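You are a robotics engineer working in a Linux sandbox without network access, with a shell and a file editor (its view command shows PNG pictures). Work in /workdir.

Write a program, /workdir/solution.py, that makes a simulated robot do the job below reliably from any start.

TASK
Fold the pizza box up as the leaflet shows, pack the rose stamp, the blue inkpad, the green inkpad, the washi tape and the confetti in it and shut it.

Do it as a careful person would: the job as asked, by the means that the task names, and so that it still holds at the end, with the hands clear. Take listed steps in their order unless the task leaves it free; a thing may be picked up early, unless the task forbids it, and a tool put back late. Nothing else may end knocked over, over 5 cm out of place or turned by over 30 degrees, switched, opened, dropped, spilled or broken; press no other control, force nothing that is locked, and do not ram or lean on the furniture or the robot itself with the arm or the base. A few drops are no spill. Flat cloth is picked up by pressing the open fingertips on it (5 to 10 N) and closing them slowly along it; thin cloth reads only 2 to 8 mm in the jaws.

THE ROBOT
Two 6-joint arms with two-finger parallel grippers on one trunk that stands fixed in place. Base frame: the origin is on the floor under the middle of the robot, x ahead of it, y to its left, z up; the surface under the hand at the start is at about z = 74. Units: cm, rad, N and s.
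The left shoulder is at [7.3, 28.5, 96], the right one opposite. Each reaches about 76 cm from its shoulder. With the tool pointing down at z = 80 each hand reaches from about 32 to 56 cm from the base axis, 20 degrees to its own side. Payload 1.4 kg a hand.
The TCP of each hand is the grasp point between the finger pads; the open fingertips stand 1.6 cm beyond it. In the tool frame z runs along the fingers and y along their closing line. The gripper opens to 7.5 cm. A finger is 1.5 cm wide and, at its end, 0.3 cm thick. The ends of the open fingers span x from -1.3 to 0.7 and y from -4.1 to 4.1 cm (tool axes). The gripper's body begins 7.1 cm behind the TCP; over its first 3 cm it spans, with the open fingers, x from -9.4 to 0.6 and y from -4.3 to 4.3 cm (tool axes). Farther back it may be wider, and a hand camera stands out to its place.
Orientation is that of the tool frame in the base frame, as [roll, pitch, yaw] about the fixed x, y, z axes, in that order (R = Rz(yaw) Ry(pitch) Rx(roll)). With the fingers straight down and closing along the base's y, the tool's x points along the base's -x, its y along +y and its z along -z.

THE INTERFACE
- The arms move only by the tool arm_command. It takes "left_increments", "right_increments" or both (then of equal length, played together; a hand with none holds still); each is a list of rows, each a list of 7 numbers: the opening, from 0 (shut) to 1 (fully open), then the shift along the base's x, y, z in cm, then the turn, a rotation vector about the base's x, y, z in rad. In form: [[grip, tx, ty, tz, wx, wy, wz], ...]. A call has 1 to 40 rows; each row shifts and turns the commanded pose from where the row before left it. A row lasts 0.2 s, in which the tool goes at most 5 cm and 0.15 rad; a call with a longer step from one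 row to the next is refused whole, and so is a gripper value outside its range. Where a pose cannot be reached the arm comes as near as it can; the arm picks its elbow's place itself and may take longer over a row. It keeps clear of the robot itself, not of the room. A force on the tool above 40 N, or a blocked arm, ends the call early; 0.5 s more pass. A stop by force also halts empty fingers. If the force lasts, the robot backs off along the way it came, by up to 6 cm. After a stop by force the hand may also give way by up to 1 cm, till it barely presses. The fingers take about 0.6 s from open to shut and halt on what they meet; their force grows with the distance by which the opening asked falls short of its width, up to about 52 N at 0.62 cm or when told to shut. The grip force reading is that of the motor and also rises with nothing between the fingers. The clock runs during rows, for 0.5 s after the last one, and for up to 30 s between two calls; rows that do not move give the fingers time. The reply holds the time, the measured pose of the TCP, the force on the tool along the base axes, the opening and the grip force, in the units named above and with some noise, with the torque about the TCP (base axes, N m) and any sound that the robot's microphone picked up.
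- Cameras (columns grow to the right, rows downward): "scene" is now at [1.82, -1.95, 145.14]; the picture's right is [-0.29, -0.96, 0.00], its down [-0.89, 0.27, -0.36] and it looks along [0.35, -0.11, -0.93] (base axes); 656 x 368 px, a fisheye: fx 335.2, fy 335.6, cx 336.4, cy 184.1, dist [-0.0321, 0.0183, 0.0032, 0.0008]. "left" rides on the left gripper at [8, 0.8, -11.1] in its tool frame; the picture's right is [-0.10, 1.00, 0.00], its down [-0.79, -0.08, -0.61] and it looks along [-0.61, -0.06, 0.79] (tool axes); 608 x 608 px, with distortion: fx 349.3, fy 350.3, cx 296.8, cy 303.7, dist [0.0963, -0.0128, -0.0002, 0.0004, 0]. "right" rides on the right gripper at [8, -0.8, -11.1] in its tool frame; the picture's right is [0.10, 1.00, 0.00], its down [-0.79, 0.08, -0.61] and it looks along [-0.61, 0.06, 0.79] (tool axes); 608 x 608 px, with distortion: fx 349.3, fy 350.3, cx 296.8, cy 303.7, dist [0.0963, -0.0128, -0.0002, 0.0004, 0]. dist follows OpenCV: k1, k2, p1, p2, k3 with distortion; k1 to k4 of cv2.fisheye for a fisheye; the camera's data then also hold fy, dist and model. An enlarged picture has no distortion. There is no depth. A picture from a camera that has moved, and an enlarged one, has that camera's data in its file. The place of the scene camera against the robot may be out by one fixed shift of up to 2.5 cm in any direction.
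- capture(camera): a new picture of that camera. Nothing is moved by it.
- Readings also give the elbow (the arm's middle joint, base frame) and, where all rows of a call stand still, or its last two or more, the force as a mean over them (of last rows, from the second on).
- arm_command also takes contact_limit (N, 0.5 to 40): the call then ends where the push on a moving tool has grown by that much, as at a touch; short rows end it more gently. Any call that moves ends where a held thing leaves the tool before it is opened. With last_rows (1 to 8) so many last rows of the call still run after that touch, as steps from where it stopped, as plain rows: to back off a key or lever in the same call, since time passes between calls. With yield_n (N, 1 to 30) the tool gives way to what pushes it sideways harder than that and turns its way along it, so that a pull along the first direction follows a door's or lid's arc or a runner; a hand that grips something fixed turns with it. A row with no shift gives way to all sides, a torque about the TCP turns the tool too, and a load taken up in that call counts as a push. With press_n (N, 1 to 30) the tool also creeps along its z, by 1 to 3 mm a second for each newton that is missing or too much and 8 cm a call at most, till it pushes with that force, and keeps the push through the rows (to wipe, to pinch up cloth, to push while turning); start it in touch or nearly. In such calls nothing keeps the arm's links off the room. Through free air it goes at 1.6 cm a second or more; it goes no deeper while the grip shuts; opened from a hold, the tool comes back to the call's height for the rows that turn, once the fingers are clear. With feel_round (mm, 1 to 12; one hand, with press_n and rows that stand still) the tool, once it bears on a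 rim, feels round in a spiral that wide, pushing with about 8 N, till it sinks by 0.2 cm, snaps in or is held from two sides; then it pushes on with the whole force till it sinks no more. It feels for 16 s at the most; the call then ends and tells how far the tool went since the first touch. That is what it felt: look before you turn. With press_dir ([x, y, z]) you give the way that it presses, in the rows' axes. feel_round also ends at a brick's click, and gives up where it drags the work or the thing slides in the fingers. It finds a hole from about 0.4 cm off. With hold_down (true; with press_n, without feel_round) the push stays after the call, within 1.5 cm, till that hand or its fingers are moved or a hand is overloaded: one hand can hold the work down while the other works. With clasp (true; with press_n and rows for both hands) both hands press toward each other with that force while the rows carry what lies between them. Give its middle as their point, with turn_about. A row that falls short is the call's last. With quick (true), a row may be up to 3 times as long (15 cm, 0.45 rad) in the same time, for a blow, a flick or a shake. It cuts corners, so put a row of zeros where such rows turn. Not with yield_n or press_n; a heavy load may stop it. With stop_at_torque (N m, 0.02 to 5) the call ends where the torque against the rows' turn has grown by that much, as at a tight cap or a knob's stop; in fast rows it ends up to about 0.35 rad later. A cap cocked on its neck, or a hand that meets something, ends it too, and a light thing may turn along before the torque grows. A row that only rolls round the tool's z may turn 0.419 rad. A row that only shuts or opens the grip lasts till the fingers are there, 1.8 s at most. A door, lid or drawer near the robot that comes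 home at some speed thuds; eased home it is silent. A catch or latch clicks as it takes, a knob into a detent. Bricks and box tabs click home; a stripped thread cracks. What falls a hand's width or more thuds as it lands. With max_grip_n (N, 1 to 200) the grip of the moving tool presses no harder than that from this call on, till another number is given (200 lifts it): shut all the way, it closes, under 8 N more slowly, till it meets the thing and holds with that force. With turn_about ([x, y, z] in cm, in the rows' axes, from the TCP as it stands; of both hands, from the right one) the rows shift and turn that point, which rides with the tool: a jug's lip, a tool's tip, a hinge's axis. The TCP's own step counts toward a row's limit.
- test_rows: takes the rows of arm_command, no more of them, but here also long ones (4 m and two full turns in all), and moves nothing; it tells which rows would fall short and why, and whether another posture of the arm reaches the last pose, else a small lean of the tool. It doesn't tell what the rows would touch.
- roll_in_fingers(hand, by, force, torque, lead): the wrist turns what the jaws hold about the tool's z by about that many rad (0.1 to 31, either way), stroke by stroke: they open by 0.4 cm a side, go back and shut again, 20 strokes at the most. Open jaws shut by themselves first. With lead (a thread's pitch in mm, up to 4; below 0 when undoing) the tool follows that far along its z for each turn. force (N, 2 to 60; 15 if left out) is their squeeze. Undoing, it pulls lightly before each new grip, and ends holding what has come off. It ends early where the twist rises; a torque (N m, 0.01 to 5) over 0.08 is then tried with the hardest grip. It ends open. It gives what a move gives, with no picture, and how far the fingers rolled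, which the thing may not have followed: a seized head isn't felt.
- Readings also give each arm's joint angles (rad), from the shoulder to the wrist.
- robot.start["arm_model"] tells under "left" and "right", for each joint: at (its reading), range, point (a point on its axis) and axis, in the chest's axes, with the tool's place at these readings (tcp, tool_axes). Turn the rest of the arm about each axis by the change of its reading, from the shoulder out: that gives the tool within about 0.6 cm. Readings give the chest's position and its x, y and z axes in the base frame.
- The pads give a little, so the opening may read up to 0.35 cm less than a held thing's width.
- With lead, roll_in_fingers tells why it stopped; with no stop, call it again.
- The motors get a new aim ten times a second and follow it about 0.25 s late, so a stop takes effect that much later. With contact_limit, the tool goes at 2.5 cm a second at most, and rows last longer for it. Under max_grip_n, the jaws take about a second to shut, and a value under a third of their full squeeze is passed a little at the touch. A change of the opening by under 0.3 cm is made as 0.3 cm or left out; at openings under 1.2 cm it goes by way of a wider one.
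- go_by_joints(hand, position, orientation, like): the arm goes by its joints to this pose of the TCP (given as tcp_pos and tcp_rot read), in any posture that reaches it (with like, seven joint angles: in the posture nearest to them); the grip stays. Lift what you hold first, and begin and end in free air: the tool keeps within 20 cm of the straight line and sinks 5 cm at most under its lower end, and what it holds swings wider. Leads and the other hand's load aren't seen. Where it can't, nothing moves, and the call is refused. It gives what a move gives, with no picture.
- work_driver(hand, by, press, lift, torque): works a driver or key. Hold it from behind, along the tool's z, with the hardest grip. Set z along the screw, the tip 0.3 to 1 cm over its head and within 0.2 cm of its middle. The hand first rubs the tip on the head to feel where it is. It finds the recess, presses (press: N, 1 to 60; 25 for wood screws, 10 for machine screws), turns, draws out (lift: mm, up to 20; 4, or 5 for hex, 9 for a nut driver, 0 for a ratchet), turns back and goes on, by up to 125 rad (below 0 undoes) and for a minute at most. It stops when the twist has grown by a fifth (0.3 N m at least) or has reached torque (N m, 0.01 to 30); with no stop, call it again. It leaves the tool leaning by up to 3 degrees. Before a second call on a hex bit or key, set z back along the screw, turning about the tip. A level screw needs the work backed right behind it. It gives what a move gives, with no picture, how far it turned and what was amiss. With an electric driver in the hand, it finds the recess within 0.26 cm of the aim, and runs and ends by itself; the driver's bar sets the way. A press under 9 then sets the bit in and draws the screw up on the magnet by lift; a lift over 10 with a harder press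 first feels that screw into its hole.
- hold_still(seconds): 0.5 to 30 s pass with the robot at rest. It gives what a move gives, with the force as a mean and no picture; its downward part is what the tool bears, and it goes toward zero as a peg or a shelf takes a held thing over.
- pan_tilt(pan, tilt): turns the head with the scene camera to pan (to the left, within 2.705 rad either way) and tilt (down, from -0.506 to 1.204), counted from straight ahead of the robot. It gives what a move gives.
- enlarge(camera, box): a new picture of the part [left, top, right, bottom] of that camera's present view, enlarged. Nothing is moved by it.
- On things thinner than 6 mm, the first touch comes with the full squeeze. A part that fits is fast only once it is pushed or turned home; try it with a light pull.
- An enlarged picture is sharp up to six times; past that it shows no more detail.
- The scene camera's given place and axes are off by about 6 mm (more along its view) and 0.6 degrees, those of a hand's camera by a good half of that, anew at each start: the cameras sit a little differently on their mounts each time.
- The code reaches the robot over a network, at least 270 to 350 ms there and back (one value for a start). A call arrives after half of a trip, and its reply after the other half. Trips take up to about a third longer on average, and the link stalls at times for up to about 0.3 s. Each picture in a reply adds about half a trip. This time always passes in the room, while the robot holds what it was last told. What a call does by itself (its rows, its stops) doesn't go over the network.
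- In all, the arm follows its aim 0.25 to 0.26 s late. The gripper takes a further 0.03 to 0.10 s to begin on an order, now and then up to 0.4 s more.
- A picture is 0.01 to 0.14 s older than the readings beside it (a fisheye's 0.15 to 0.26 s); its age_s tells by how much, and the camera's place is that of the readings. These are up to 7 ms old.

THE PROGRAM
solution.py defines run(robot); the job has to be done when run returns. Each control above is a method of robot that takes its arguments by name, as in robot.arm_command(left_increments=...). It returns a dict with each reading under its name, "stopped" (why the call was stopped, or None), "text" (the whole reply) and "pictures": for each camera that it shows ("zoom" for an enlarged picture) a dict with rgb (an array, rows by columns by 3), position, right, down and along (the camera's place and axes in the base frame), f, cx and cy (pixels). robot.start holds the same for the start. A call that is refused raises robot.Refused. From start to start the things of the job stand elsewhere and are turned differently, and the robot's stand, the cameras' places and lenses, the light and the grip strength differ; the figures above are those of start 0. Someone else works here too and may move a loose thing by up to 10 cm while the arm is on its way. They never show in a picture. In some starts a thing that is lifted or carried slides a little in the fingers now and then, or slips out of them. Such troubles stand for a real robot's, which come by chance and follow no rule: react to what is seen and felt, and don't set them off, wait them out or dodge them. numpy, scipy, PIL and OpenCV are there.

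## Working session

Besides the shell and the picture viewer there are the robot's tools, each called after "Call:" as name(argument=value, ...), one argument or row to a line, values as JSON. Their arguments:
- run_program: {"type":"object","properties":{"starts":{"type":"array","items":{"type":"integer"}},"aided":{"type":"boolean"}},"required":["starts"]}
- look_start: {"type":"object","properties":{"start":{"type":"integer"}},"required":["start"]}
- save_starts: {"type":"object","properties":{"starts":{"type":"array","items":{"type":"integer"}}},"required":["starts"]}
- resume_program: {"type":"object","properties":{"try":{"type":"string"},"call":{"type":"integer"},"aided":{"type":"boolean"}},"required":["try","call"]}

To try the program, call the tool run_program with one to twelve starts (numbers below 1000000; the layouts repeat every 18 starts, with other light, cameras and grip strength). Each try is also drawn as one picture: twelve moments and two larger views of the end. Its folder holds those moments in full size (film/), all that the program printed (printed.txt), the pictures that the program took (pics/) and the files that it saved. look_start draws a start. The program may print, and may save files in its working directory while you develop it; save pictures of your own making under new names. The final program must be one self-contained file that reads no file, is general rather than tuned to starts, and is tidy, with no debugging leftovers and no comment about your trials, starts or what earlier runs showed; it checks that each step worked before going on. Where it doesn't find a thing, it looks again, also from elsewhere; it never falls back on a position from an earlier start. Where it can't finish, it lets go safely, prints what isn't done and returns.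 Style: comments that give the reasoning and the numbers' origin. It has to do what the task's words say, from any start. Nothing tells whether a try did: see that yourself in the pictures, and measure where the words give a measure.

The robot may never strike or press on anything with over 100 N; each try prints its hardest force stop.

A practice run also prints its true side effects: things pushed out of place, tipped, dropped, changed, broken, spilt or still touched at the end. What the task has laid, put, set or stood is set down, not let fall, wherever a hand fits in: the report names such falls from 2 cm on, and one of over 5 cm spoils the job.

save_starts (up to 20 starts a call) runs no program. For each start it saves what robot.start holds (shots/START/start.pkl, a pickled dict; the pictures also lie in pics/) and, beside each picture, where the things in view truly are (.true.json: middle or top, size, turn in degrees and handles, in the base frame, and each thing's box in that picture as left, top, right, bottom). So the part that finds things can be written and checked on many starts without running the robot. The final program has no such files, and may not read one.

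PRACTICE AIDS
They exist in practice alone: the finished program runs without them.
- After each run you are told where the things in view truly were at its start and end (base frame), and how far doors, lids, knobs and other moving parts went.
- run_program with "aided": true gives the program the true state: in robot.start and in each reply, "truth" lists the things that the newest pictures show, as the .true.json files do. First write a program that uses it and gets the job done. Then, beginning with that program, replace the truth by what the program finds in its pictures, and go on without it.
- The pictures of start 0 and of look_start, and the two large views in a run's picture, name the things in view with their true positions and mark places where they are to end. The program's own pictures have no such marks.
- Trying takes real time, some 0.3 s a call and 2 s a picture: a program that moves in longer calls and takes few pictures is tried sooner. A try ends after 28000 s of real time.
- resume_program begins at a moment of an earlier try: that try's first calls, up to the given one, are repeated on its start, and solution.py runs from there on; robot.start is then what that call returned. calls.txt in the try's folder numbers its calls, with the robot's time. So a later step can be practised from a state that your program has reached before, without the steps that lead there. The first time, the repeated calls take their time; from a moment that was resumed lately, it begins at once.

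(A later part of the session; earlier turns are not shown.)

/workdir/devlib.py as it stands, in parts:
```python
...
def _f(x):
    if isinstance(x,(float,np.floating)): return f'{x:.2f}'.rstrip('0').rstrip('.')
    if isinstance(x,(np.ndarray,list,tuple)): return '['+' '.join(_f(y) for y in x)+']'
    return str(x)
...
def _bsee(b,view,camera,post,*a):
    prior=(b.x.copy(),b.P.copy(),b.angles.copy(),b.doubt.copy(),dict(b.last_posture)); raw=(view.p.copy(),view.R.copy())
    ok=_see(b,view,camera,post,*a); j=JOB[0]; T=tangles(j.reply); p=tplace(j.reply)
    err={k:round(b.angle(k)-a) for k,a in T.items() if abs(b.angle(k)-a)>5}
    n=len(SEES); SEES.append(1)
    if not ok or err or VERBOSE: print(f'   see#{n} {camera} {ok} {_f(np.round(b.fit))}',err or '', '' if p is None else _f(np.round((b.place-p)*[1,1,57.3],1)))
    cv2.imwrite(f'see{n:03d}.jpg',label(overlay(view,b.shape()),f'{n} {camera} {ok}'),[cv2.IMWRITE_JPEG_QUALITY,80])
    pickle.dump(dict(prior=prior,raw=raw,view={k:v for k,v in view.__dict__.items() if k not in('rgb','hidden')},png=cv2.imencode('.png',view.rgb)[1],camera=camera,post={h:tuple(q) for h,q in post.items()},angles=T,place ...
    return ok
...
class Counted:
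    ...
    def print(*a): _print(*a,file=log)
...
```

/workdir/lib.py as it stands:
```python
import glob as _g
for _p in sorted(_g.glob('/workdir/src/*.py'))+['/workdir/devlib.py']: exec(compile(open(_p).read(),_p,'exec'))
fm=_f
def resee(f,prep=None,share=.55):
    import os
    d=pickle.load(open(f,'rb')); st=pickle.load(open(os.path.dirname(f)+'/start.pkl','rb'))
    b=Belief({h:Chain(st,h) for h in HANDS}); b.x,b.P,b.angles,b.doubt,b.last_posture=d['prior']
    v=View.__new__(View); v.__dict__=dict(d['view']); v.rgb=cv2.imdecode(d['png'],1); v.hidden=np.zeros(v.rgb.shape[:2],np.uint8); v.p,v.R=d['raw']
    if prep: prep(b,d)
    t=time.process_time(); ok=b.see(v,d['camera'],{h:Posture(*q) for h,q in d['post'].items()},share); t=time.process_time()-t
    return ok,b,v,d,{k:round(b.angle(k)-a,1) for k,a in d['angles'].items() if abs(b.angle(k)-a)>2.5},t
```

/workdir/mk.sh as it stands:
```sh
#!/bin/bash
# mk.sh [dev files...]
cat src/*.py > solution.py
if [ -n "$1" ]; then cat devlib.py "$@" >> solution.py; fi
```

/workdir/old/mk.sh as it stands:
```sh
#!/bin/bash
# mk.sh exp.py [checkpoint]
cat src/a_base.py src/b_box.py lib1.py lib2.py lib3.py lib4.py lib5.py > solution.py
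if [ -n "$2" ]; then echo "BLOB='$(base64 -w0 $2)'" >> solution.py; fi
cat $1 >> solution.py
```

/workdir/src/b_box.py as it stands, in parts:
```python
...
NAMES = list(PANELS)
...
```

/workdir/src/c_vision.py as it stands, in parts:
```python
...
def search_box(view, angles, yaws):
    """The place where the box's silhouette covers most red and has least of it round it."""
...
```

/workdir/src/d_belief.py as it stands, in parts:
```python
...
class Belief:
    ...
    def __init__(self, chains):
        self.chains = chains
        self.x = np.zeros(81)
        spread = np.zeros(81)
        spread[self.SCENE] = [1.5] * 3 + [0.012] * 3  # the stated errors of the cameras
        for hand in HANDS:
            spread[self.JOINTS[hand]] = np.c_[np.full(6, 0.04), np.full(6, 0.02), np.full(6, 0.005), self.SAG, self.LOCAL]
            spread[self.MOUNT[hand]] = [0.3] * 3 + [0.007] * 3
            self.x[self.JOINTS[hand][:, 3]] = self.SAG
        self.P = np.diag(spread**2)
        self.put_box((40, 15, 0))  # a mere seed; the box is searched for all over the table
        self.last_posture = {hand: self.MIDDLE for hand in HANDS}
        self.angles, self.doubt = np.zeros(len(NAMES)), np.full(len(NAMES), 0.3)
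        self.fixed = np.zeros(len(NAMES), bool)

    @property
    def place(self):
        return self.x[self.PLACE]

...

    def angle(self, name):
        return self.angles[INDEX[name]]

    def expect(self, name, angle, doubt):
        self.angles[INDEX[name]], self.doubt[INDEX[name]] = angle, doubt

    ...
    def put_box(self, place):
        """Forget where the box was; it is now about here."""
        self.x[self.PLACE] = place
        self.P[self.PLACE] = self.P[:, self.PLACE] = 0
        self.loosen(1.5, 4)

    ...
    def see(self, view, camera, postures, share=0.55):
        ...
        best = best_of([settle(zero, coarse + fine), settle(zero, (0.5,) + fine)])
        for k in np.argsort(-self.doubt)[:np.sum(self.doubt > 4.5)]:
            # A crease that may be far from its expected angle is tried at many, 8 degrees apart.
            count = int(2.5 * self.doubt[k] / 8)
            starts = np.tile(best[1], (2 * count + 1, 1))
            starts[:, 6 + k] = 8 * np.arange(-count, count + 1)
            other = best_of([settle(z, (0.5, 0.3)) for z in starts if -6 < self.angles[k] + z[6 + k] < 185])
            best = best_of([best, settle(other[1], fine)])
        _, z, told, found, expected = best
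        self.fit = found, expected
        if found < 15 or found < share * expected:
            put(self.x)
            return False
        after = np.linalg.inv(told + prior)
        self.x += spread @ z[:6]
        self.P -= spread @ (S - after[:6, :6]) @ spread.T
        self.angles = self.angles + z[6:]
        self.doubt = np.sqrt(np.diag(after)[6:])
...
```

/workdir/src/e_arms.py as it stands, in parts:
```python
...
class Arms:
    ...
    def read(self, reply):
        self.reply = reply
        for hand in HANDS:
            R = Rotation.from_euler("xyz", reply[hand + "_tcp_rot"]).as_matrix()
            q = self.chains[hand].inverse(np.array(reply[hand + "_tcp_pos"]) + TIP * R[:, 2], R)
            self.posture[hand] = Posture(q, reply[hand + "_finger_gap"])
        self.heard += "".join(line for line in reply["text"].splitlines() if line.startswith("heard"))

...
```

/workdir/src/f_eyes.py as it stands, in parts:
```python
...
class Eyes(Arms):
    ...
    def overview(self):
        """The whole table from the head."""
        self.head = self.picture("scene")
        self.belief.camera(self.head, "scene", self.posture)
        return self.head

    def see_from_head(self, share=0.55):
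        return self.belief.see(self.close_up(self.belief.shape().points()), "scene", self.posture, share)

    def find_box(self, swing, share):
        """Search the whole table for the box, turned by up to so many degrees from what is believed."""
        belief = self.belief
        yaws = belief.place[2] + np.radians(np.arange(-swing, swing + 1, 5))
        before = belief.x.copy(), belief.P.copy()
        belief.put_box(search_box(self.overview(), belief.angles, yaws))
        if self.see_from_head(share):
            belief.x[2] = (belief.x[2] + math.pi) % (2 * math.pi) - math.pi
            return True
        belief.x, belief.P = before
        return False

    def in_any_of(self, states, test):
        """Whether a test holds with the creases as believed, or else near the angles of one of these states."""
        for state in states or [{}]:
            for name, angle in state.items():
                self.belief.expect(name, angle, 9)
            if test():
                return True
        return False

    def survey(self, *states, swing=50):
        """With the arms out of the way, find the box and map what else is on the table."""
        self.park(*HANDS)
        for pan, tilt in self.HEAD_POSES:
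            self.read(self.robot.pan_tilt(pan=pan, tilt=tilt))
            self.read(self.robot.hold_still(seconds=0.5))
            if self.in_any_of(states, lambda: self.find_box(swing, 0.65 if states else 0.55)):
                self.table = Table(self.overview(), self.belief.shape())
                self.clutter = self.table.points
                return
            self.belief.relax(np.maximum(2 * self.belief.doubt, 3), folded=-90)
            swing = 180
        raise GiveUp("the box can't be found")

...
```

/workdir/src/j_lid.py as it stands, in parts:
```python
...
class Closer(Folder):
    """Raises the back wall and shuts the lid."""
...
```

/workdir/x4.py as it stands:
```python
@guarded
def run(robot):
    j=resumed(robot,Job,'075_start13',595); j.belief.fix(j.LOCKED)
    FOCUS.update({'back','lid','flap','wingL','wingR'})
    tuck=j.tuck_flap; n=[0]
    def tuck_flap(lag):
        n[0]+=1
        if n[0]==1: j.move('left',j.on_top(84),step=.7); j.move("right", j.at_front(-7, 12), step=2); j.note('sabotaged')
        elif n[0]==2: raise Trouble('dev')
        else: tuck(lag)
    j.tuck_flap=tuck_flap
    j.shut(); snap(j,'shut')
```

```bash
cd /workdir && cat src/c_vision.py src/e_arms.py
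```

```text
# ---------------------------------------------------------------- pictures

class View:
    """A picture with its camera; R's columns are the picture's right, down and along."""

    def __init__(self, picture):
        self.rgb = picture["rgb"]
        self.p = np.array(picture["position"], float)
        u, _, vt = np.linalg.svd(np.column_stack([picture[k] for k in ("right", "down", "along")]))
        self.R = u @ vt
        self.f = np.array([picture["f"], picture.get("fy", picture["f"])], float)
        self.c = np.array([picture["cx"], picture["cy"]], float)
        self.model, self.dist = picture.get("model"), picture.get("dist")
        self.size = np.array(self.rgb.shape[1::-1])
        self.hidden = np.zeros(self.rgb.shape[:2], np.uint8)  # where the robot is in the way

    def project(self, points):
        X, Y, Z = np.moveaxis((np.asarray(points, float) - self.p) @ self.R, -1, 0)
        if self.model == "fisheye":
            r = np.maximum(np.hypot(X, Y), 1e-9)
            t = np.arctan2(r, Z)
            k = self.dist
            scale = t * (1 + k[0] * t**2 + k[1] * t**4 + k[2] * t**6 + k[3] * t**8) / r
            x, y = X * scale, Y * scale
        else:
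            Z = np.maximum(Z, 0.3)
            x, y = X / Z, Y / Z
            if self.model == "radial":
                k1, k2, p1, p2, k3 = self.dist
                r2 = np.minimum(x * x + y * y, 2.0)  # the polynomial holds only within the picture
                s = 1 + k1 * r2 + k2 * r2**2 + k3 * r2**3
                x, y = (x * s + 2 * p1 * x * y + p2 * (r2 + 2 * x * x),
                        y * s + p1 * (r2 + 2 * y * y) + 2 * p2 * x * y)
        return np.stack([x, y], -1) * self.f + self.c

    def hide(self, points, margin):
        """Mark the convex part with these corners, and a margin in pixels, as hidden."""
        points = points[(points - self.p) @ self.R[:, 2] > 1.5]
        if len(points) > 2:
            hull = cv2.convexHull(np.clip(self.project(points), -3000, 3000).astype(np.int32))
            cv2.fillPoly(self.hidden, [hull], 1)
            cv2.polylines(self.hidden, [hull], True, 1, 2 * margin)

    def shows(self, pixels):
        """Which of these pixels lie in the picture, and clear of the robot."""
        inside = ((pixels > 4) & (pixels < self.size - 5)).all(-1)
        x, y = np.moveaxis(np.clip(pixels, 0, self.size - 1).astype(int), -1, 0)
        return inside & (self.hidden[y, x] == 0)


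def redness(rgb):
    """0.45 to 0.65 on the card in light or shade, under 0.15 on its cut edges and on all else nearby."""
    return (rgb[..., 0] - rgb[..., 1]) / (rgb[..., 0] + rgb[..., 1] + 12)


class Edges:
    """The steps in a picture that have red card on their redder side, filed by place and direction."""

    TURNED = 45.0  # a step turned by one rad is as unlike as one that lies this many pixels away
    KIND = 10.0  # and so much for card against card in place of card against something else

    def __init__(self, view):
        rgb = cv2.GaussianBlur(view.rgb.astype(np.float32), (0, 0), 1.1)
        excess = rgb[..., 0] - rgb[..., 1]
        level = (cv2.dilate(excess, np.ones((7, 7))).clip(0) + 40) / 150  # steps in the shade count as much
        gx, gy = (cv2.Sobel(excess, cv2.CV_32F, *order) / level for order in ((1, 0), (0, 1)))
        y, x = np.nonzero(cv2.Canny(gx.astype(np.int16), gy.astype(np.int16), 20, 36, L2gradient=True))
        down = -unit(np.c_[gx[y, x], gy[y, x]])
        place = np.c_[x, y].astype(float)
        red = redness(rgb)
        inner, outer = (ndimage.map_coordinates(red, (place + s * down).T[::-1], order=1, mode="nearest")
                        for s in (-2.5, 2.5))
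        keep = (inner > 0.27) & view.shows(place)
        self.place, self.down = place[keep], down[keep]
        contrast = np.clip(1.3 * (1 - outer[keep] / inner[keep]), 0, 1)
        self.tree = cKDTree(np.c_[self.place, self.TURNED * self.down, self.KIND * contrast])

    def match(self, pixels, normals, contrast):
        """For each expected step, the offset to the likest one seen and how unlike it is otherwise."""
        if len(self.place) == 0 or len(pixels) == 0:
            return np.zeros(len(pixels)), np.full(len(pixels), 1e3)
        far, k = self.tree.query(np.c_[pixels, self.TURNED * normals, self.KIND * contrast])
        either = np.flatnonzero(contrast == 0)  # between two faces of card either one may be the brighter
        far2, k2 = self.tree.query(np.c_[pixels, -self.TURNED * normals, contrast][either])
        better = far2 < far[either]
        far[either[better]], k[either[better]] = far2[better], k2[better]
        offset = dots(self.place[k] - pixels, normals)
        return offset, np.sqrt(np.maximum(far**2 - offset**2, 0))


def expected_edges(shape, view):
    """The steps that a shape should show: panel, point, direction across (away from the red), contrast.

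    A face's outline shows against the room, against its own pale cut edge, or by a change of
    shade against another panel. A cut edge's far border shows where card lies behind it."""
    point, out, normal = shape.rim()
    ray = unit(point - view.p)
    facing = -dots(normal, ray)
    strip = RIM_CUT & (-dots(out, ray) > 0.3)
    near = np.sign(facing)[:, None] * normal
    across = unit(np.cross(np.cross(normal, out), ray))
    across *= np.sign(dots(across, np.where(strip[:, None], -near, out)))[:, None]
    seen = view.shows(view.project(point)) & (ray @ view.R[:, 2] > 0.3)
    first, second = np.flatnonzero(seen & (strip | (np.abs(facing) > 0.12))), np.flatnonzero(seen & strip)
    both, sign = np.r_[first, second], np.r_[np.ones(len(first)), -np.ones(len(second))][:, None]
    point, across = point[both] + sign * near[both] * CARD / 2, sign * across[both]
    panel, strip, rows = RIM_PANEL[both], strip[both], np.arange(len(both))

    inner, outer = shape.hits(view.p, point - 0.2 * across), shape.hits(view.p, point + 0.25 * across)
    outer[rows, panel] = np.inf
    inner_gap, outer_gap = inner.min(1), outer.min(1)
    red_inside = np.isfinite(inner_gap) & ((inner.argmin(1) == panel) | (strip & (inner_gap > -0.3)))
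    other = shape.R[outer.argmin(1), :, 2]
    shaded = (outer_gap > -0.8) & ((np.abs(dots(other, normal[both])) < 0.8) | (outer_gap > 1.5))
    bare = np.isinf(outer_gap)
    keep = red_inside & (bare | np.where(strip, outer_gap > 0.6, shaded))
    contrast = np.where(bare, 1.0, np.where(strip, 0.7, 0.0))
    along = np.cross(normal, out)[both]
    return panel[keep], point[keep], across[keep], along[keep], contrast[keep]


Match = namedtuple("Match", "offset unlike weight slopes panel pixels across")


def match_shape(shape, view, edges):
    """Lay a shape over a picture. For each expected step: the offset to the one seen and its
    unlikeness (cm), a weight, and how the step moves with a shift and a turn (rad) of the whole
    and with each crease (degrees)."""
    panel, point, across, along, contrast = expected_edges(shape, view)
    pixels = view.project(point)
    spread = np.stack([(view.project(point + 0.01 * e) - pixels) * 100 for e in np.eye(3)], -1)
    run, step = np.einsum("nij,nj->ni", spread, along), np.einsum("nij,nj->ni", spread, across)
    normals = unit(run[:, ::-1] * (1, -1))
    normals *= np.sign(dots(normals, step))[:, None]
    scale = np.maximum(dots(normals, step), 1e-3)  # pixels a cm
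    offset, unlike = edges.match(pixels, normals, contrast)
    slope = np.einsum("ni,nij->nj", normals, spread) / scale[:, None]
    pivots = np.einsum("kij,kj->ki", shape.R, PIVOTS) + shape.t
    creases = np.einsum("kij,kj->ki", shape.R, CREASES)
    moment = np.cross(point, slope)
    by_crease = (moment @ creases.T + slope @ np.cross(pivots, creases).T) * CARRIED[panel] * math.pi / 180
    weight = np.minimum(np.linalg.norm(run, axis=1) / scale, 1) * np.where(contrast > 0, 1, 0.4)
    slopes = np.c_[slope, np.cross(point - shape.t[0], slope), by_crease]
    return Match(offset / scale, np.maximum(unlike - 9, 0) / scale, weight, slopes, panel, pixels, normals / scale[:, None])


def shared_weights(m):
    """The weights of a match, shared out where several expected steps claim the same one in the picture."""
    apart = m.pixels[None] - m.pixels[:, None]
    across, along = (np.abs(np.einsum("ijk,ik->ij", apart, way)) for way in (m.across, m.across[:, ::-1] * (1, -1)))
    same = (unit(m.across) @ unit(m.across).T > 0.7) * np.clip(2 - across / 0.2, 0, 1) * np.clip(1 - along / RIM_STEP, 0, 1)
    return m.weight / np.maximum(same @ m.weight, 1)


def finger_end(view, guess):
    """The pixel of a finger's end near a guess, or None unless it stands dark against a light ground."""
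    x, y = np.round(guess).astype(int) - (30, 30)
    light = cv2.GaussianBlur(view.rgb[y:y + 75, x:x + 61].max(2).astype(np.float32), (0, 0), 0.7)
    light = cv2.resize(light, None, fx=4, fy=4, interpolation=cv2.INTER_LINEAR)
    finger, ground = np.percentile(light[-60:], 20), np.percentile(light[:120], 15)
    if ground < finger + 35:
        return None
    labels, _ = ndimage.label(light < (finger + ground) / 2)
    dark = labels == np.bincount(labels[-1], minlength=2)[1:].argmax() + 1
    top = dark.any(1).argmax()
    if top == 0 or not 20 < dark[top + 16].sum() < 56:  # 4 pixels down it is about 9 wide
        return None
    return np.array([x + np.nonzero(dark[top:top + 16])[1].mean() / 4, y + top / 4]) - 0.375


CELL = 0.4  # cm a pixel of the map of the table
MAP_X, MAP_Y = np.arange(8, 84, CELL), np.arange(-60, 80, CELL)


def cells(points):
    """Column and row of the map for places on the table."""
    return (np.asarray(points)[..., 1::-1] - (MAP_Y[0], MAP_X[0])) / CELL


def from_above(view, height=0.0):
    """The picture laid flat on a level at this height over the table, and where it shows anything."""
    pixels = view.project(np.stack(np.broadcast_arrays(MAP_X[:, None], MAP_Y, TABLE + height), -1))
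    flat = cv2.remap(view.rgb, pixels.astype(np.float32), None, cv2.INTER_LINEAR)
    return flat.astype(np.float32), view.shows(pixels)


def silhouette(shape, view):
    """The cells of the map that the box covers as this camera sees it."""
    mask = np.zeros((len(MAP_X), len(MAP_Y)), np.uint8)
    for k in range(len(NAMES)):
        rays = shape.outline(k) - view.p
        cv2.fillPoly(mask, [np.round(cells(view.p + rays * (TABLE - view.p[2]) / rays[:, 2:])).astype(np.int32)], 1)
    return mask


def distance_to(mask):
    return ndimage.distance_transform_edt(mask == 0) * CELL


def search_box(view, angles, yaws):
    """The place where the box's silhouette covers most red and has least of it round it."""
    flat, shown = from_above(view)
    red = np.where(redness(flat) > 0.28, 1, -1).astype(np.float32) * shown
    middle = len(MAP_X) // 2, len(MAP_Y) // 2 - 30  # about where the box is worked on
    best = -np.inf, None
    for yaw in yaws:
        stamp = silhouette(Shape((MAP_X[middle[0]], MAP_Y[middle[1]], yaw), angles), view).astype(np.float32)
        stamp = 2 * stamp - cv2.dilate(stamp, np.ones((9, 9)))
        score = cv2.filter2D(red, -1, stamp, anchor=middle[::-1], borderType=cv2.BORDER_CONSTANT)
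        row, column = np.unravel_index(score.argmax(), score.shape)
        best = max(best, (score.max(), (MAP_X[row], MAP_Y[column], yaw)), key=lambda found: found[0])
    return best[1]


class Table:
    """How far the table reaches, and what stands on it besides the box: tray, leaflet and shirts."""

    def __init__(self, view, shape):
        flat, shown = from_above(view)
        tone = np.log(cv2.GaussianBlur(flat, (0, 0), 1) + 5)
        tone = np.dstack([tone[..., 0] - tone[..., 1], tone[..., 0]])  # how warm, and how bright in red
        from_box = distance_to(silhouette(shape, view))
        box = from_box < 1.0

        # The table's own tone is a smooth function of the place, fitted to the cells that are like it.
        x, y = np.meshgrid(np.linspace(-1, 1, len(MAP_X)), np.linspace(-1, 1, len(MAP_Y)), indexing="ij")
        terms = np.dstack([np.ones_like(x), x, y, x * x, x * y, y * y])
        off = tone - np.median(tone[shown & ~box & (from_box < 6)], 0)
        for _ in range(4):
            like = shown & ~box & (np.abs(off) < (0.035, 0.15)).all(2)
            off = tone - terms @ np.linalg.lstsq(terms[like], tone[like], rcond=None)[0]
        labels, _ = ndimage.label(ndimage.binary_opening(shown & (np.abs(off) < (0.06, 0.45)).all(2) | box, iterations=3))
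        bare = np.argwhere(labels == np.bincount(labels[box]).argmax())[:, ::-1].astype(np.int32)
        table = cv2.fillConvexPoly(np.zeros(box.shape, np.uint8), cv2.convexHull(bare), 1) > 0

        # White is about 0.08 warmer than the table and 0.25 brighter; half of that parts the two.
        things = table & shown & ~box & (np.abs(off[..., 0]) / 0.08 + off[..., 1] / 0.25 > 1)
        things = ndimage.binary_opening(ndimage.binary_fill_holes(things), iterations=2)
        labels, count = ndimage.label(things)
        points = []
        for k in range(1, count + 1):
            part = labels == k
            if part.sum() * CELL**2 < 40:
                things &= ~part
            elif part[-1].any() and np.ptp(MAP_Y[part.any(0)]) > 35:
                # The leaflet, 42 by 30 cm, leans back at 60 degrees from its near edge.
                columns = np.flatnonzero(part.any(0))[::3]
                foot = np.c_[MAP_X[part[:, columns].argmax(0)], MAP_Y[columns], np.full(len(columns), TABLE)]
                points += [foot + up * np.array([cos(60), 0, sin(60)]) for up in np.arange(0, 30, 1.5)]
            else:
                rows, columns = np.nonzero(part[::3, ::3])
                heights = np.where(distance_to(~part)[3 * rows, 3 * columns] < 2, TRAY_RIM, GOODS_TOP)
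                points.append(np.c_[MAP_X[3 * rows], MAP_Y[3 * columns], TABLE + heights])
        self.points = np.vstack(points + [np.empty((0, 3))])
        self.free = distance_to(things) - distance_to(~things)
        self.inside = distance_to(~table) - distance_to(table)

    def colour(self, view):
        """The bare table's colour in a picture."""
        flat, shown = from_above(view)
        bare = shown & (self.free > 1.5) & (self.inside > 2) & (redness(flat) < 0.1)
        if bare.sum() < 30:
            raise Trouble("no bare table is in view")
        return np.median(flat[bare], 0)

    @staticmethod
    def lookup(field, points):
        return ndimage.map_coordinates(field, np.moveaxis(cells(points), -1, 0)[::-1], order=1, mode="nearest")


# ---------------------------------------------------------------- moving the arms

# Where the middle of the fingers' ends is to be, with the force (N) and moment (N cm) to give there.
Pose = namedtuple("Pose", "tip R gap force moment", defaults=(np.zeros(3), np.zeros(3)))
Posture = namedtuple("Posture", "q gap")

# The robot's own platform ends 16 cm ahead, 12 to 15 cm over the table; the arms stand on it.
BODY = np.vstack([corners((8, 12, 16), np.arange(-42, 43, 2), (86, 89)),
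                  corners((6, 11), (-35, -30, -25, 25, 30, 35), (92, 96, 100))])
NOTHING = np.array([[0.0, 0.0, -100.0]])  # a point that is in no hand's way


def raised(pose, height):
    """The same pose, higher up and with no push."""
    return Pose(pose.tip + height * UP, pose.R, pose.gap)


def other(hand):
    return HANDS[1 - HANDS.index(hand)]


LAST_EASE = [0]


def first_good(options, rating, enough):
    """The first option that rates well enough, or else the first that rates about as well as any."""
    tried = []
    for option in options:
        tried.append((rating(option), option))
        if tried[-1][0] > enough:
            break
    best = max(rate for rate, _ in tried)
    LAST_EASE[0], option = next(pair for pair in tried if pair[0] >= best - 0.025)
    return option


class Arms:
    """Moves the hands to true poses. The joints are springs, so a push is asked for by aiming past it."""

    STIFFNESS = np.array([80.0, 80.0, 80.0, 10.0, 10.0, 10.0])  # N m a rad, from pressing on the table
    FRICTION = np.array([2.3, 6.0, 3.5, 4.0, 4.0, 4.5]) * 1e-3  # rad that each joint trails its aim

    def __init__(self, robot):
        self.robot = robot
        self.chains = {hand: Chain(robot.start, hand) for hand in HANDS}
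        self.belief = Belief(self.chains)
        self.clutter = np.empty((0, 3))  # points on the leaflet, the tray and all else on the table
        self.heard = ""
        self.carrying = False
        self.posture = {}
        self.read(robot.start)
        self.gap = {hand: min(OPEN, self.posture[hand].gap) for hand in HANDS}
        self.bias = {hand: np.zeros(6) for hand in HANDS}
        self.aim, self.sent, self.slip = {}, {}, {}
        self.start_over()

    def read(self, reply):
        self.reply = reply
        for hand in HANDS:
            R = Rotation.from_euler("xyz", reply[hand + "_tcp_rot"]).as_matrix()
            q = self.chains[hand].inverse(np.array(reply[hand + "_tcp_pos"]) + TIP * R[:, 2], R)
            self.posture[hand] = Posture(q, reply[hand + "_finger_gap"])
        self.heard += "".join(line for line in reply["text"].splitlines() if line.startswith("heard"))

    def start_over(self):
        """At the start and after a stop, the commanded pose is the measured one."""
        for hand in HANDS:
            self.aim[hand] = self.sent[hand] = self.posture[hand].q
            self.slip[hand] = np.zeros(6)

    def pose(self, hand):
        tip, R, _, _ = self.belief.arm(hand, self.posture[hand].q)
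        return Pose(tip, R, self.gap[hand])

    def trim(self, hand):
        """With the hand at rest in free air, take out part of its lag; all of it, if that is no mere friction."""
        lag = self.aim[hand] - self.posture[hand].q
        self.bias[hand] = self.bias[hand] + np.where(np.abs(lag) > 0.025, 0.8, 0.3) * lag

    def joints(self, hand, pose):
        """The joint angles to aim at for a true pose and push."""
        chain = self.chains[hand]
        true = chain.inverse(pose.tip, pose.R)
        q = true - self.belief.joint_error(hand, true - self.belief.joint_error(hand, true))
        _, _, points, dirs = chain.forward(true)
        torque = (np.cross(dirs, pose.tip - points) @ pose.force + dirs @ pose.moment) / 100
        return q + torque * (1 / self.STIFFNESS + Belief.SAG)

    def ease(self, hand, poses, avoid=NOTHING):
        """How comfortably the hand takes all these poses: the least room (rad) in a joint's range,
        with 10 cm of space round the hand counting as one rad."""
        least = np.inf
        for pose in poses:
            near = self.clutter[np.abs(self.clutter - pose.tip).max(1) < 20]
            bulk = pose.tip + np.vstack(hand_parts(pose.gap)[2:]) @ pose.R.T
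            space = min(clearance(*pose[:3], BODY) - 1, clearance(*pose[:3], np.vstack([near, avoid])),
                        bulk[:, 2].min() - TABLE)
            least = min(least, self.chains[hand].room(self.joints(hand, pose)), space / 10)
            if least < -0.3:
                break
        return least

    def choose(self, hand, options, poses_for, avoid=NOTHING, enough=0.1):
        """The first option whose poses the hand takes with ease."""
        return first_good(options, lambda option: self.ease(hand, poses_for(option), avoid), enough)

    def between(self, hand, q0, q1, step):
        """Postures from q0 to q1 that keep a row to this many cm and under the 0.15 rad allowed."""
        count = 1
        while True:
            qs = q0 + (q1 - q0) * np.linspace(0, 1, count + 1)[:, None]
            poses = [self.chains[hand].forward(q)[:2] for q in qs]
            worst = max(max(np.linalg.norm(b[0] - a[0]) / step, np.linalg.norm(turn_of(b[1] @ a[1].T)) / 0.125)
                        for a, b in zip(poses, poses[1:]))
            if worst <= 1:
                return qs[1:]
            count = max(count + 1, int(count * worst))

    def track(self, hand, poses, step, start=None):
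        """Postures, one a row, through these poses. A pose a little out of reach is come near to."""
        chain = self.chains[hand]
        track = [start or Posture(self.aim[hand], self.gap[hand])]
        for pose in poses:
            q = self.joints(hand, pose)
            if chain.room(q) < -0.15:
                raise Trouble(f"the {hand} hand can't reach {np.round(pose.tip, 1)}")
            qs = self.between(hand, track[-1].q, np.clip(q, chain.low + 0.03, chain.high - 0.03), step)
            track += map(Posture, qs, np.linspace(track[-1].gap, pose.gap, len(qs) + 1)[1:])
        return track[1:]

    def row(self, hand, posture):
        """The row that takes a hand on to a posture. Each joint is aimed ahead by its friction."""
        chain = self.chains[hand]
        self.slip[hand] = np.clip(self.slip[hand] + (posture.q - self.aim[hand]) / 0.005, -1, 1)
        q = np.clip(posture.q + self.slip[hand] * self.FRICTION + self.bias[hand], chain.low + 0.01, chain.high - 0.01)
        tip0, R0, _, _ = chain.forward(self.sent[hand])
        while True:
            tip, R, _, _ = chain.forward(q)
            shift, spin = tip - tip0 - TIP * (R[:, 2] - R0[:, 2]), turn_of(R @ R0.T)
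            if np.linalg.norm(shift) < 4.95 and np.linalg.norm(spin) < 0.149:
                break
            q = q + 0.1 * (self.sent[hand] - q)  # too long after a new trim or a stop; the next row catches up
        self.aim[hand], self.sent[hand], self.gap[hand] = posture.q, q, posture.gap
        return [float(x) for x in (np.clip(posture.gap / OPEN, 0, 1), *shift, *spin)]

    def play(self, tracks, hold=0, squeeze=None):
        """Run one track a hand, then stand for some rows.

        Card that slides along both pads makes the robot stop as if it had lost a load. Unless
        a hand does carry something, both go on from there."""
        count, done = max(map(len, tracks.values())) + hold, 0
        options = {} if squeeze is None else {"max_grip_n": squeeze}
        while done < count:
            batch = range(done, min(done + 40, count))
            rows = {hand + "_increments": [self.row(hand, track[min(i, len(track) - 1)]) for i in batch]
                    for hand, track in tracks.items()}
            try:
                self.read(self.robot.arm_command(**rows, **options))
                stop = self.reply["stopped"] or ("out of reach" if "out of reach" in self.reply["text"] else "")
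            except self.robot.Refused as refusal:
                stop = str(refusal)
            done = batch.stop
            if stop:
                tracks = {hand: tracks.get(hand, [Posture(self.aim[hand], self.gap[hand])]) for hand in HANDS}
                self.start_over()
                slid = re.search(r"row (\d+).*held thing left", stop)
                if self.carrying or not slid:
                    raise Trouble(stop)
                done, count = batch.start + int(slid[1]) - 1, count + 1

    def move(self, hand, *poses, step=4.0, hold=0, squeeze=None):
        self.play({hand: self.track(hand, poses, step)}, hold, squeeze)

    def grip(self, hand, gap, squeeze, hold=4):
        """Work the jaws alone; they take about a second under a set squeeze."""
        self.play({hand: [Posture(self.aim[hand], gap)]}, hold, squeeze)
        return self.posture[hand].gap

    def route(self, hand, goal, things):
        """A track to a pose that keeps clear of these points, the table, the body and the other hand.

        It is the straight one in the joints if that will do, else one that rises or draws back
        first and comes down or in at the end. Nearness at either end can't be helped."""
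        here = self.pose(hand)
        partner = self.pose(other(hand))
        points = np.vstack([things, BODY, hand_points(*partner[:3])])

        def space(tip, R, gap):
            return min(clearance(tip, R, gap, points), hand_points(tip, R, gap)[:, 2].min() - TABLE)

        def ways(pose):
            return [[]] + [[Pose(pose.tip + length * way, pose.R, pose.gap)] for length in (4, 8, 13)
                           for way in (UP, -pose.R[:, 2])]

        ends = [(pose.tip, space(*pose[:3])) for pose in (here, goal)]
        vias = [a + b for a in ways(here) for b in ways(goal)]
        vias.sort(key=lambda via: sum(np.linalg.norm(b.tip - a.tip) for a, b in zip([here] + via, via + [goal])))
        home = self.lookout(hand, here.gap)
        vias += [a + [home] + b for a in ways(here)[3:] for b in ways(goal)[3:]]
        best = -np.inf, None
        for via in vias:
            if via and self.ease(hand, via) < 0:
                continue
            track = self.track(hand, via + [goal], 4.2)
            margin = np.inf
            for q, gap in track:
                tip, R, _, _ = self.belief.arm(hand, q)
                wanted = min(2.0, *(near - 0.3 + 0.15 * np.linalg.norm(tip - end) for end, near in ends))
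                margin = min(margin, space(tip, R, gap) - wanted)
                if margin < best[0]:
                    break
            best = max(best, (margin, track), key=lambda pair: pair[0])
            if margin >= 0:
                break
        return best[1]

    @staticmethod
    def lookout(hand, gap):
        """A pose high up in front of the arm, from which everything else can be reached."""
        s = 1 if hand == "left" else -1
        return Pose(np.array([34.0, 26.0 * s, 99.0]), axes((0.35, 0, -1), (-1, 0, 0)), gap)

    @staticmethod
    def parking(hand):
        """A pose out to the side, where the arm hides nothing of the work from the head's camera."""
        s = 1 if hand == "left" else -1
        return Pose(np.array([24.0, 50.0 * s, 98.0]), axes((0.15, 0.15 * s, -1), (-0.7, -0.7 * s, 0)), OPEN)
```

```bash
cd /workdir && python - <<'EOF'
import re
p='src/f_eyes.py'; s=open(p).read()
old=s[s.index('    def find_box(self'):s.index('    def survey(self')]
new='''    def find_box(self, swing, share):
        """Search the whole table for the box, turned by up to so many degrees from what is believed."""
        belief = self.belief
        yaws = (belief.place[2] + np.radians(np.arange(-swing, swing + 1, 5)) + math.pi) % (2 * math.pi) - math.pi
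        belief.put_box(search_box(self.overview(), belief.angles, yaws))
        return self.see_from_head(share)

    def in_any_of(self, states, fit):
        """Fit the box with its creases as believed, or else near the angles of each of these states.
        The best fit is kept; False if there is none."""
        belief = self.belief
        before, fits = belief.memory(), []
        for state in states or [{}]:
            for name, angle in state.items():
                belief.expect(name, angle, 9)
            if fit():
                fits.append((belief.score, belief.memory()))
            belief.recall(before)
        if fits:
            belief.recall(max(fits, key=lambda found: found[0])[1])
        return bool(fits)

'''
s=s.replace(old,new); open(p,'w').write(s)
p='src/d_belief.py'; s=open(p).read()
s=s.replace('''        self.fixed = np.zeros(len(NAMES), bool)

''','''        self.fixed = np.zeros(len(NAMES), bool)
        self.score = 0.0  # of the last fit to a picture

''')
s=s.replace('''    def angle(self, name):''','''    def memory(self):
        return [part.copy() for part in (self.x, self.P, self.angles, self.doubt)]

    def recall(self, memory):
        self.x, self.P, self.angles, self.doubt = (part.copy() for part in memory)

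    def angle(self, name):''')
s=s.replace('''        _, z, told, found, expected = best
''','''        self.score, z, told, found, expected = best
''')
open(p,'w').write(s)
p='devlib.py'; s=open(p).read()
s=s.replace("{_f(np.round(b.fit))}'","{_f(np.round([*b.fit,b.score]))}'")
open(p,'w').write(s)
EOF
cat > t16.py <<'EOF'
exec(open('lib.py').read())
for f in ('runs/080_start13/see003.pkl','runs/081_start13/see004.pkl'):
    for st in Closer.LID_STATES:
        def prep(b,d):
            for n,a in zip(('back','lid','flap'),st): b.expect(n,a,9)
        ok,b,v,d,err,t=resee(f,prep,.7)
        print(f[5:8],st,ok,fm(np.round([*b.fit,b.score])),fm(np.round(b.angles[4:7])),round(t,1))
EOF
python t16.py
```

```text
080 (88, 92, 88) True [169 222 91] [85 94 88] 0.6
080 (50, 47, 55) False [125 260 32] [50 47 55] 1.0
080 (50, 25, 43) False [123 283 21] [50 25 43] 1.1
080 (45, 3, 43) False [122 276 24] [45 3 43] 0.7
080 (28, 0, 43) False [123 263 28] [28 0 43] 0.6
081 (88, 92, 88) True [155 208 81] [100 88 88] 0.6
081 (50, 47, 55) True [278 338 158] [47 45 42] 1.7
081 (50, 25, 43) True [278 338 156] [48 44 42] 1.8
081 (45, 3, 43) True [193 274 96] [47 -0 43] 0.8
081 (28, 0, 43) True [192 273 93] [46 -0 43] 0.6
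```

```bash
cd /workdir && ./mk.sh x4.py && python -c "import ast;ast.parse(open('solution.py').read())"
```

```text
(no output)
```

Call:
resume_program(
  try="075_start13",
  call=595,
  aided=true,
)

```text
start 13: the program ran to its end; ended at 1449 s after 101 calls; force stops 0; side effects: kit tray was pushed out of place; picture: runs/082_start13/film.png
truly, at the start (base frame, cm): pizza box middle [52.3, 23.0, 74.1], turned -2.0 degrees; rose stamp middle [45.7, -13.5, 75.4], turned 23.0 degrees; pizza box inside top [52.3, 23.1, 74.2], turned -2.0 degrees; blue inkpad middle [43.4, -6.7, 75.3], turned 14.0 degrees; green inkpad middle [50.2, -4.6, 75.3], turned 21.0 degrees; washi tape middle [52.5, -11.4, 75.3], turned 18.0 degrees; confetti middle [51.2, -19.4, 75.4], turned 18.0 degrees; pizza box left front ear middle [41.3, 13.7, 74.1], turned to -0.0 degrees (shut 90.0, open 0.0); pizza box left side middle [41.6, 23.3, 74.1], turned to -0.0 degrees (shut 90.0, open 0.0); pizza box front wall middle [52.0, 13.3, 74.1], turned to -0.0 degrees (shut 90.0, open 0.0); pizza box wall top middle [51.9, 10.5, 74.1], turned to -0.0 degrees (shut 90.0, open 0.0); pizza box left back ear middle [42.0, 32.9, 74.1], turned to 0.0 degrees (shut 90.0, open 0.0); pizza box inner wall middle [51.8, 7.6, 74.1], turned to -0.0 degrees (shut 90.0, open 0.0); pizza box back wall middle [52.7, 32.6, 74.1], turned to -0.0 degrees (shut 90.0, open 0.0); pizza box left lid wing middle [43.3, 42.5, 74.1], turned to 0.0 degrees (shut 90.0, open 0.0); pizza box right front ear middle [62.6, 12.9, 74.1], turned to -0.0 degrees (shut 90.0, open 0.0)
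truly, at the end (base frame, cm): pizza box middle [32.0, -7.4, 74.1], turned -11.0 degrees; rose stamp middle [29.6, -12.0, 77.1], turned 170.0 degrees; pizza box inside top [32.0, -7.3, 74.2], turned -11.0 degrees; blue inkpad middle [24.8, -11.2, 77.7], turned -11.0 degrees; green inkpad middle [26.2, -10.8, 75.2], turned 78.0 degrees; washi tape middle [33.5, -11.9, 75.1], turned -25.0 degrees; confetti middle [37.2, -12.8, 75.2], turned -63.0 degrees; pizza box lid flap middle [36.0, 12.8, 87.0], turned to 43.2 degrees (shut 90.0, open 0.0); pizza box wall top middle [30.6, -14.1, 79.3], turned to 87.1 degrees (shut 90.0, open 0.0); pizza box left lid wing middle [27.3, 9.0, 81.4], turned to 86.8 degrees (shut 90.0, open 0.0); pizza box inner wall middle [30.7, -13.8, 76.8], turned to 92.0 degrees (shut 90.0, open 0.0)
truly, parts that move: pizza box left front ear turns from 90 (shut) to 0 (open) degrees: -0 at the start, -0 to 90 on the way, 89.6 at the end; pizza box left side turns from 90 (shut) to 0 (open) degrees: -0 at the start, -0 to 90.8 on the way, 90.7 at the end; pizza box front wall turns from 90 (shut) to 0 (open) degrees: -0 at the start, -0 to 90.5 on the way, 89.5 at the end; pizza box wall top turns from 90 (shut) to 0 (open) degrees: -0 at the start, -0 to 87.7 on the way, 87.1 at the end; pizza box left back ear turns from 90 (shut) to 0 (open) degrees: 0 at the start, 0 to 95.6 on the way, 95.6 at the end; pizza box inner wall turns from 90 (shut) to 0 (open) degrees: -0 at the start, -0 to 95.4 on the way, 92 at the end; pizza box back wall turns from 90 (shut) to 0 (open) degrees: -0 at the start, -0 to 90.5 on the way, 44.1 at the end; pizza box left lid wing turns from 90 (shut) to 0 (open) degrees: 0 at the start, 0 to 88.9 on the way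, 86.8 at the end
```

```bash
cd /workdir && cut -c1-230 runs/082_start13/log.txt; cat runs/082_start13/printed.txt | tail -5
```

```text
1292/598 style front [1 0] 0.14 | flap=43 wingL=88 lid=-0 wingR=92 back=29 [38.9 7.4 -2] z74.1
1302/602 held [0.31 5.17] [0.1 -0.5 7.5] | flap=43 wingL=88 lid=-0 wingR=92 back=29 [38.9 7.4 -2] z74.1
1306/603 held [0.52 4.96] [0.1 -1.4 12.6] | flap=43 wingL=88 lid=-0 wingR=92 back=29 [38.9 7.4 -2] z74.1
1313/606 swing [[-14.26 9.79] [-14.33 9.55]] [0.8 -1.2 -1.3] | flap=43 wingL=88 lid=-0 wingR=92 back=29 [38.9 7.4 -2] z74.1
1314/607 swing [[-11.43 12.46] [-12.24 10.63]] [0.6 0.5 -1.9] | flap=43 wingL=88 lid=2 wingR=92 back=29 [38.9 7.4 -2] z74.1
1315/608 swing [[-6.6 15.27] [-10.41 8.93]] [2.2 2.3 -2.3] | flap=43 wingL=88 lid=4 wingR=92 back=29 [38.9 7.4 -2] z74.1
1317/609 swing [[-1.37 15.95] [-5.56 9.86]] [2.7 2.5 0.2] | flap=43 wingL=88 lid=6 wingR=92 back=29 [38.9 7.4 -2] z74.1
1318/610 swing [[3.15 15.21] [-1.4 9.37]] [-2.8 0.7 0] | flap=43 wingL=88 lid=18 wingR=92 back=90 [38.9 7.4 -2] z74.1
1320/611 swing [[3.19 10.91] [-1.47 5.16]] [0.7 0.1 2.8] | flap=43 wingL=88 lid=31 wingR=92 back=90 [38.9 7.4 -2] z74.1
1321/612 swing [[3.85 9.28] [-0.88 4.36]] [2.4 1 1.5] | flap=43 wingL=88 lid=45 wingR=92 back=90 [38.9 7.4 -2] z74.1
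1322/613 swing [[4.43 8.73] [-0.82 4.22]] [0 1.1 0.7] | flap=42 wingL=88 lid=53 wingR=92 back=90 [38.9 7.4 -2] z74.1
1324/614 swing [[5.16 8.24] [-0.54 3.87]] [-0.1 1.6 0.5] | flap=42 wingL=88 lid=61 wingR=92 back=90 [38.9 7.4 -2] z74.1
1328/617 watch 2 [88.71 62.22 40.81] [38.31 7.56 -0.04] [[5.04 8.26] [-0.65 3.89]] | flap=42 wingL=89 lid=60 wingR=92 back=90 [38.8 7.2 -2] z74.1
1332/619 sabotaged | flap=42 wingL=89 lid=81 wingR=92 back=90 [38.8 6.8 -2] z74.1
1332/620 red 0.47 | flap=42 wingL=89 lid=81 wingR=92 back=90 [38.8 6.8 -2] z74.1
1334/622 watch 0.78 [88.67 61.97 41.03] [38.07 6.86 -0.04] [[4.71 8.35] [-0.88 3.81]] | flap=42 wingL=89 lid=65 wingR=92 back=86 [38.7 6.6 -2] z74.1
trying again: dev
   see#4 scene True [152 207 77] {'flap': 46, 'lid': 47, 'back': 51} [-0.4 0.1 -0.2]
   see#7 scene False [179 357 51] {'lid': -40} [-0.5 0.4 -0.4]
   see#8 scene False [184 406 40] {'lid': -43, 'back': -21} [-0.5 0.4 -0.4]
1344/632 lid is [46.99 45.09 41.74] | flap=42 wingL=89 lid=43 wingR=92 back=49 [38.6 6.5 -2] z74.1
1358/642 stock [rose  [38.3 10.3] 0.81] [blue  [33.9 9.8] 0.81] [green [33.8 5] 0.77] [washi [39.7 4.6] 0.73] [confe [43.9 8] 0.87] | flap=42 wingL=89 lid=43 wingR=92 back=49 [38.6 6.5 -2] z74.1
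1358/642 style front [1 0] 0.15 | flap=42 wingL=89 lid=43 wingR=92 back=49 [38.6 6.5 -2] z74.1
1371/646 held [0.37 5.07] [-0.1 -0.1 6.8] | flap=42 wingL=89 lid=43 wingR=92 back=49 [38.6 6.5 -2] z74.1
1374/647 held [0.55 4.84] [-0.1 -2.3 14.2] | flap=42 wingL=89 lid=43 wingR=92 back=49 [38.6 6.5 -2] z74.1
1379/650 swing [[-2.61 3.53] [-2.61 3.53]] [0.8 1.5 -0.9] | flap=42 wingL=89 lid=42 wingR=92 back=57 [38.6 6.5 -2] z74.1
1380/651 swing [[-1.7 3.94] [-1.7 3.94]] [1.4 1.1 -1.8] | flap=42 wingL=89 lid=42 wingR=92 back=70 [38.6 6.5 -2] z74.1
1381/652 swing [[-0.68 4.23] [-0.68 4.23]] [1.6 1.9 -0.8] | flap=42 wingL=89 lid=42 wingR=92 back=84 [38.6 6.5 -2] z74.1
1383/653 swing [[3.29 11.21] [-0.2 4.68]] [1.7 1.3 1.5] | flap=42 wingL=89 lid=42 wingR=92 back=90 [38.6 6.3 -1] z77.5
trying again: the box gives way under the hand that holds it
   see#12 scene True [155 205 82] {'flap': 46, 'lid': 54, 'back': 50} [-0.4 0.1 -0.3]
   see#15 scene True [265 340 134] {'flap': -22} [-0.4 0.1 -0.2]
   see#16 scene False [189 405 45] {'lid': -39, 'back': -21} [0 0.5 -1.2]
1398/665 lid is [47.33 41.28 41.75] | flap=42 wingL=89 lid=39 wingR=92 back=49 [38.1 6.3 -1] z74.1
   see#17 scene False [118 380 -16]  [-0.9 2.9 -5.3]
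1415/679 stock [rose  [37.3 0.8] 0.45] [blue  [32.7 1] 0.56] [green [32.5 2.5] 0.34] [washi [39.9 2.4] 0.51] [confe [43.8 2] 0.84] | flap=42 wingL=89 lid=39 wingR=92 back=49 [38.1 6.3 -1] z74.1
1415/679 plan rose stamp left -12 [-0.3 3] 90 [-0.04 3.04] -0.02 | flap=42 wingL=89 lid=39 wingR=92 back=49 [38.1 6.3 -1] z74.1
trying again: the rose stamp is no longer where it was
   see#20 scene False [23 312 -88]  [5.8 14 9.7]
   see#21 scene False [23 333 -95]  [0 7.8 -20.3]
   see#22 scene False [25 304 -84]  [0 8.2 -20.3]
   see#23 scene False [107 288 -2]  [0 7 -15.3]
Traceback (most recent call last):
  File "solution.py", line 2375, in run
    try: f(robot)
         ~^^^^^^^
  File "solution.py", line 2392, in run
    j.shut(); snap(j,'shut')
    ~~~~~~^^
  File "solution.py", line 2247, in shut
    self.pack()
    ~~~~~~~~~^^
  File "solution.py", line 2198, in pack
    self.take_stock()
    ~~~~~~~~~~~~~~~^^
  File "solution.py", line 2072, in take_stock
    self.inspect()
    ~~~~~~~~~~~~^^
  File "solution.py", line 2361, in _dinspect
    _inspect(s,*a); b=s.belief
    ~~~~~~~~^^^^^^
  File "solution.py", line 1104, in inspect
    self.survey(*states)
    ~~~~~~~~~~~^^^^^^^^^
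  File "solution.py", line 1097, in survey
    raise GiveUp("the box can't be found")
<run_path>.GiveUp: the box can't be found
```

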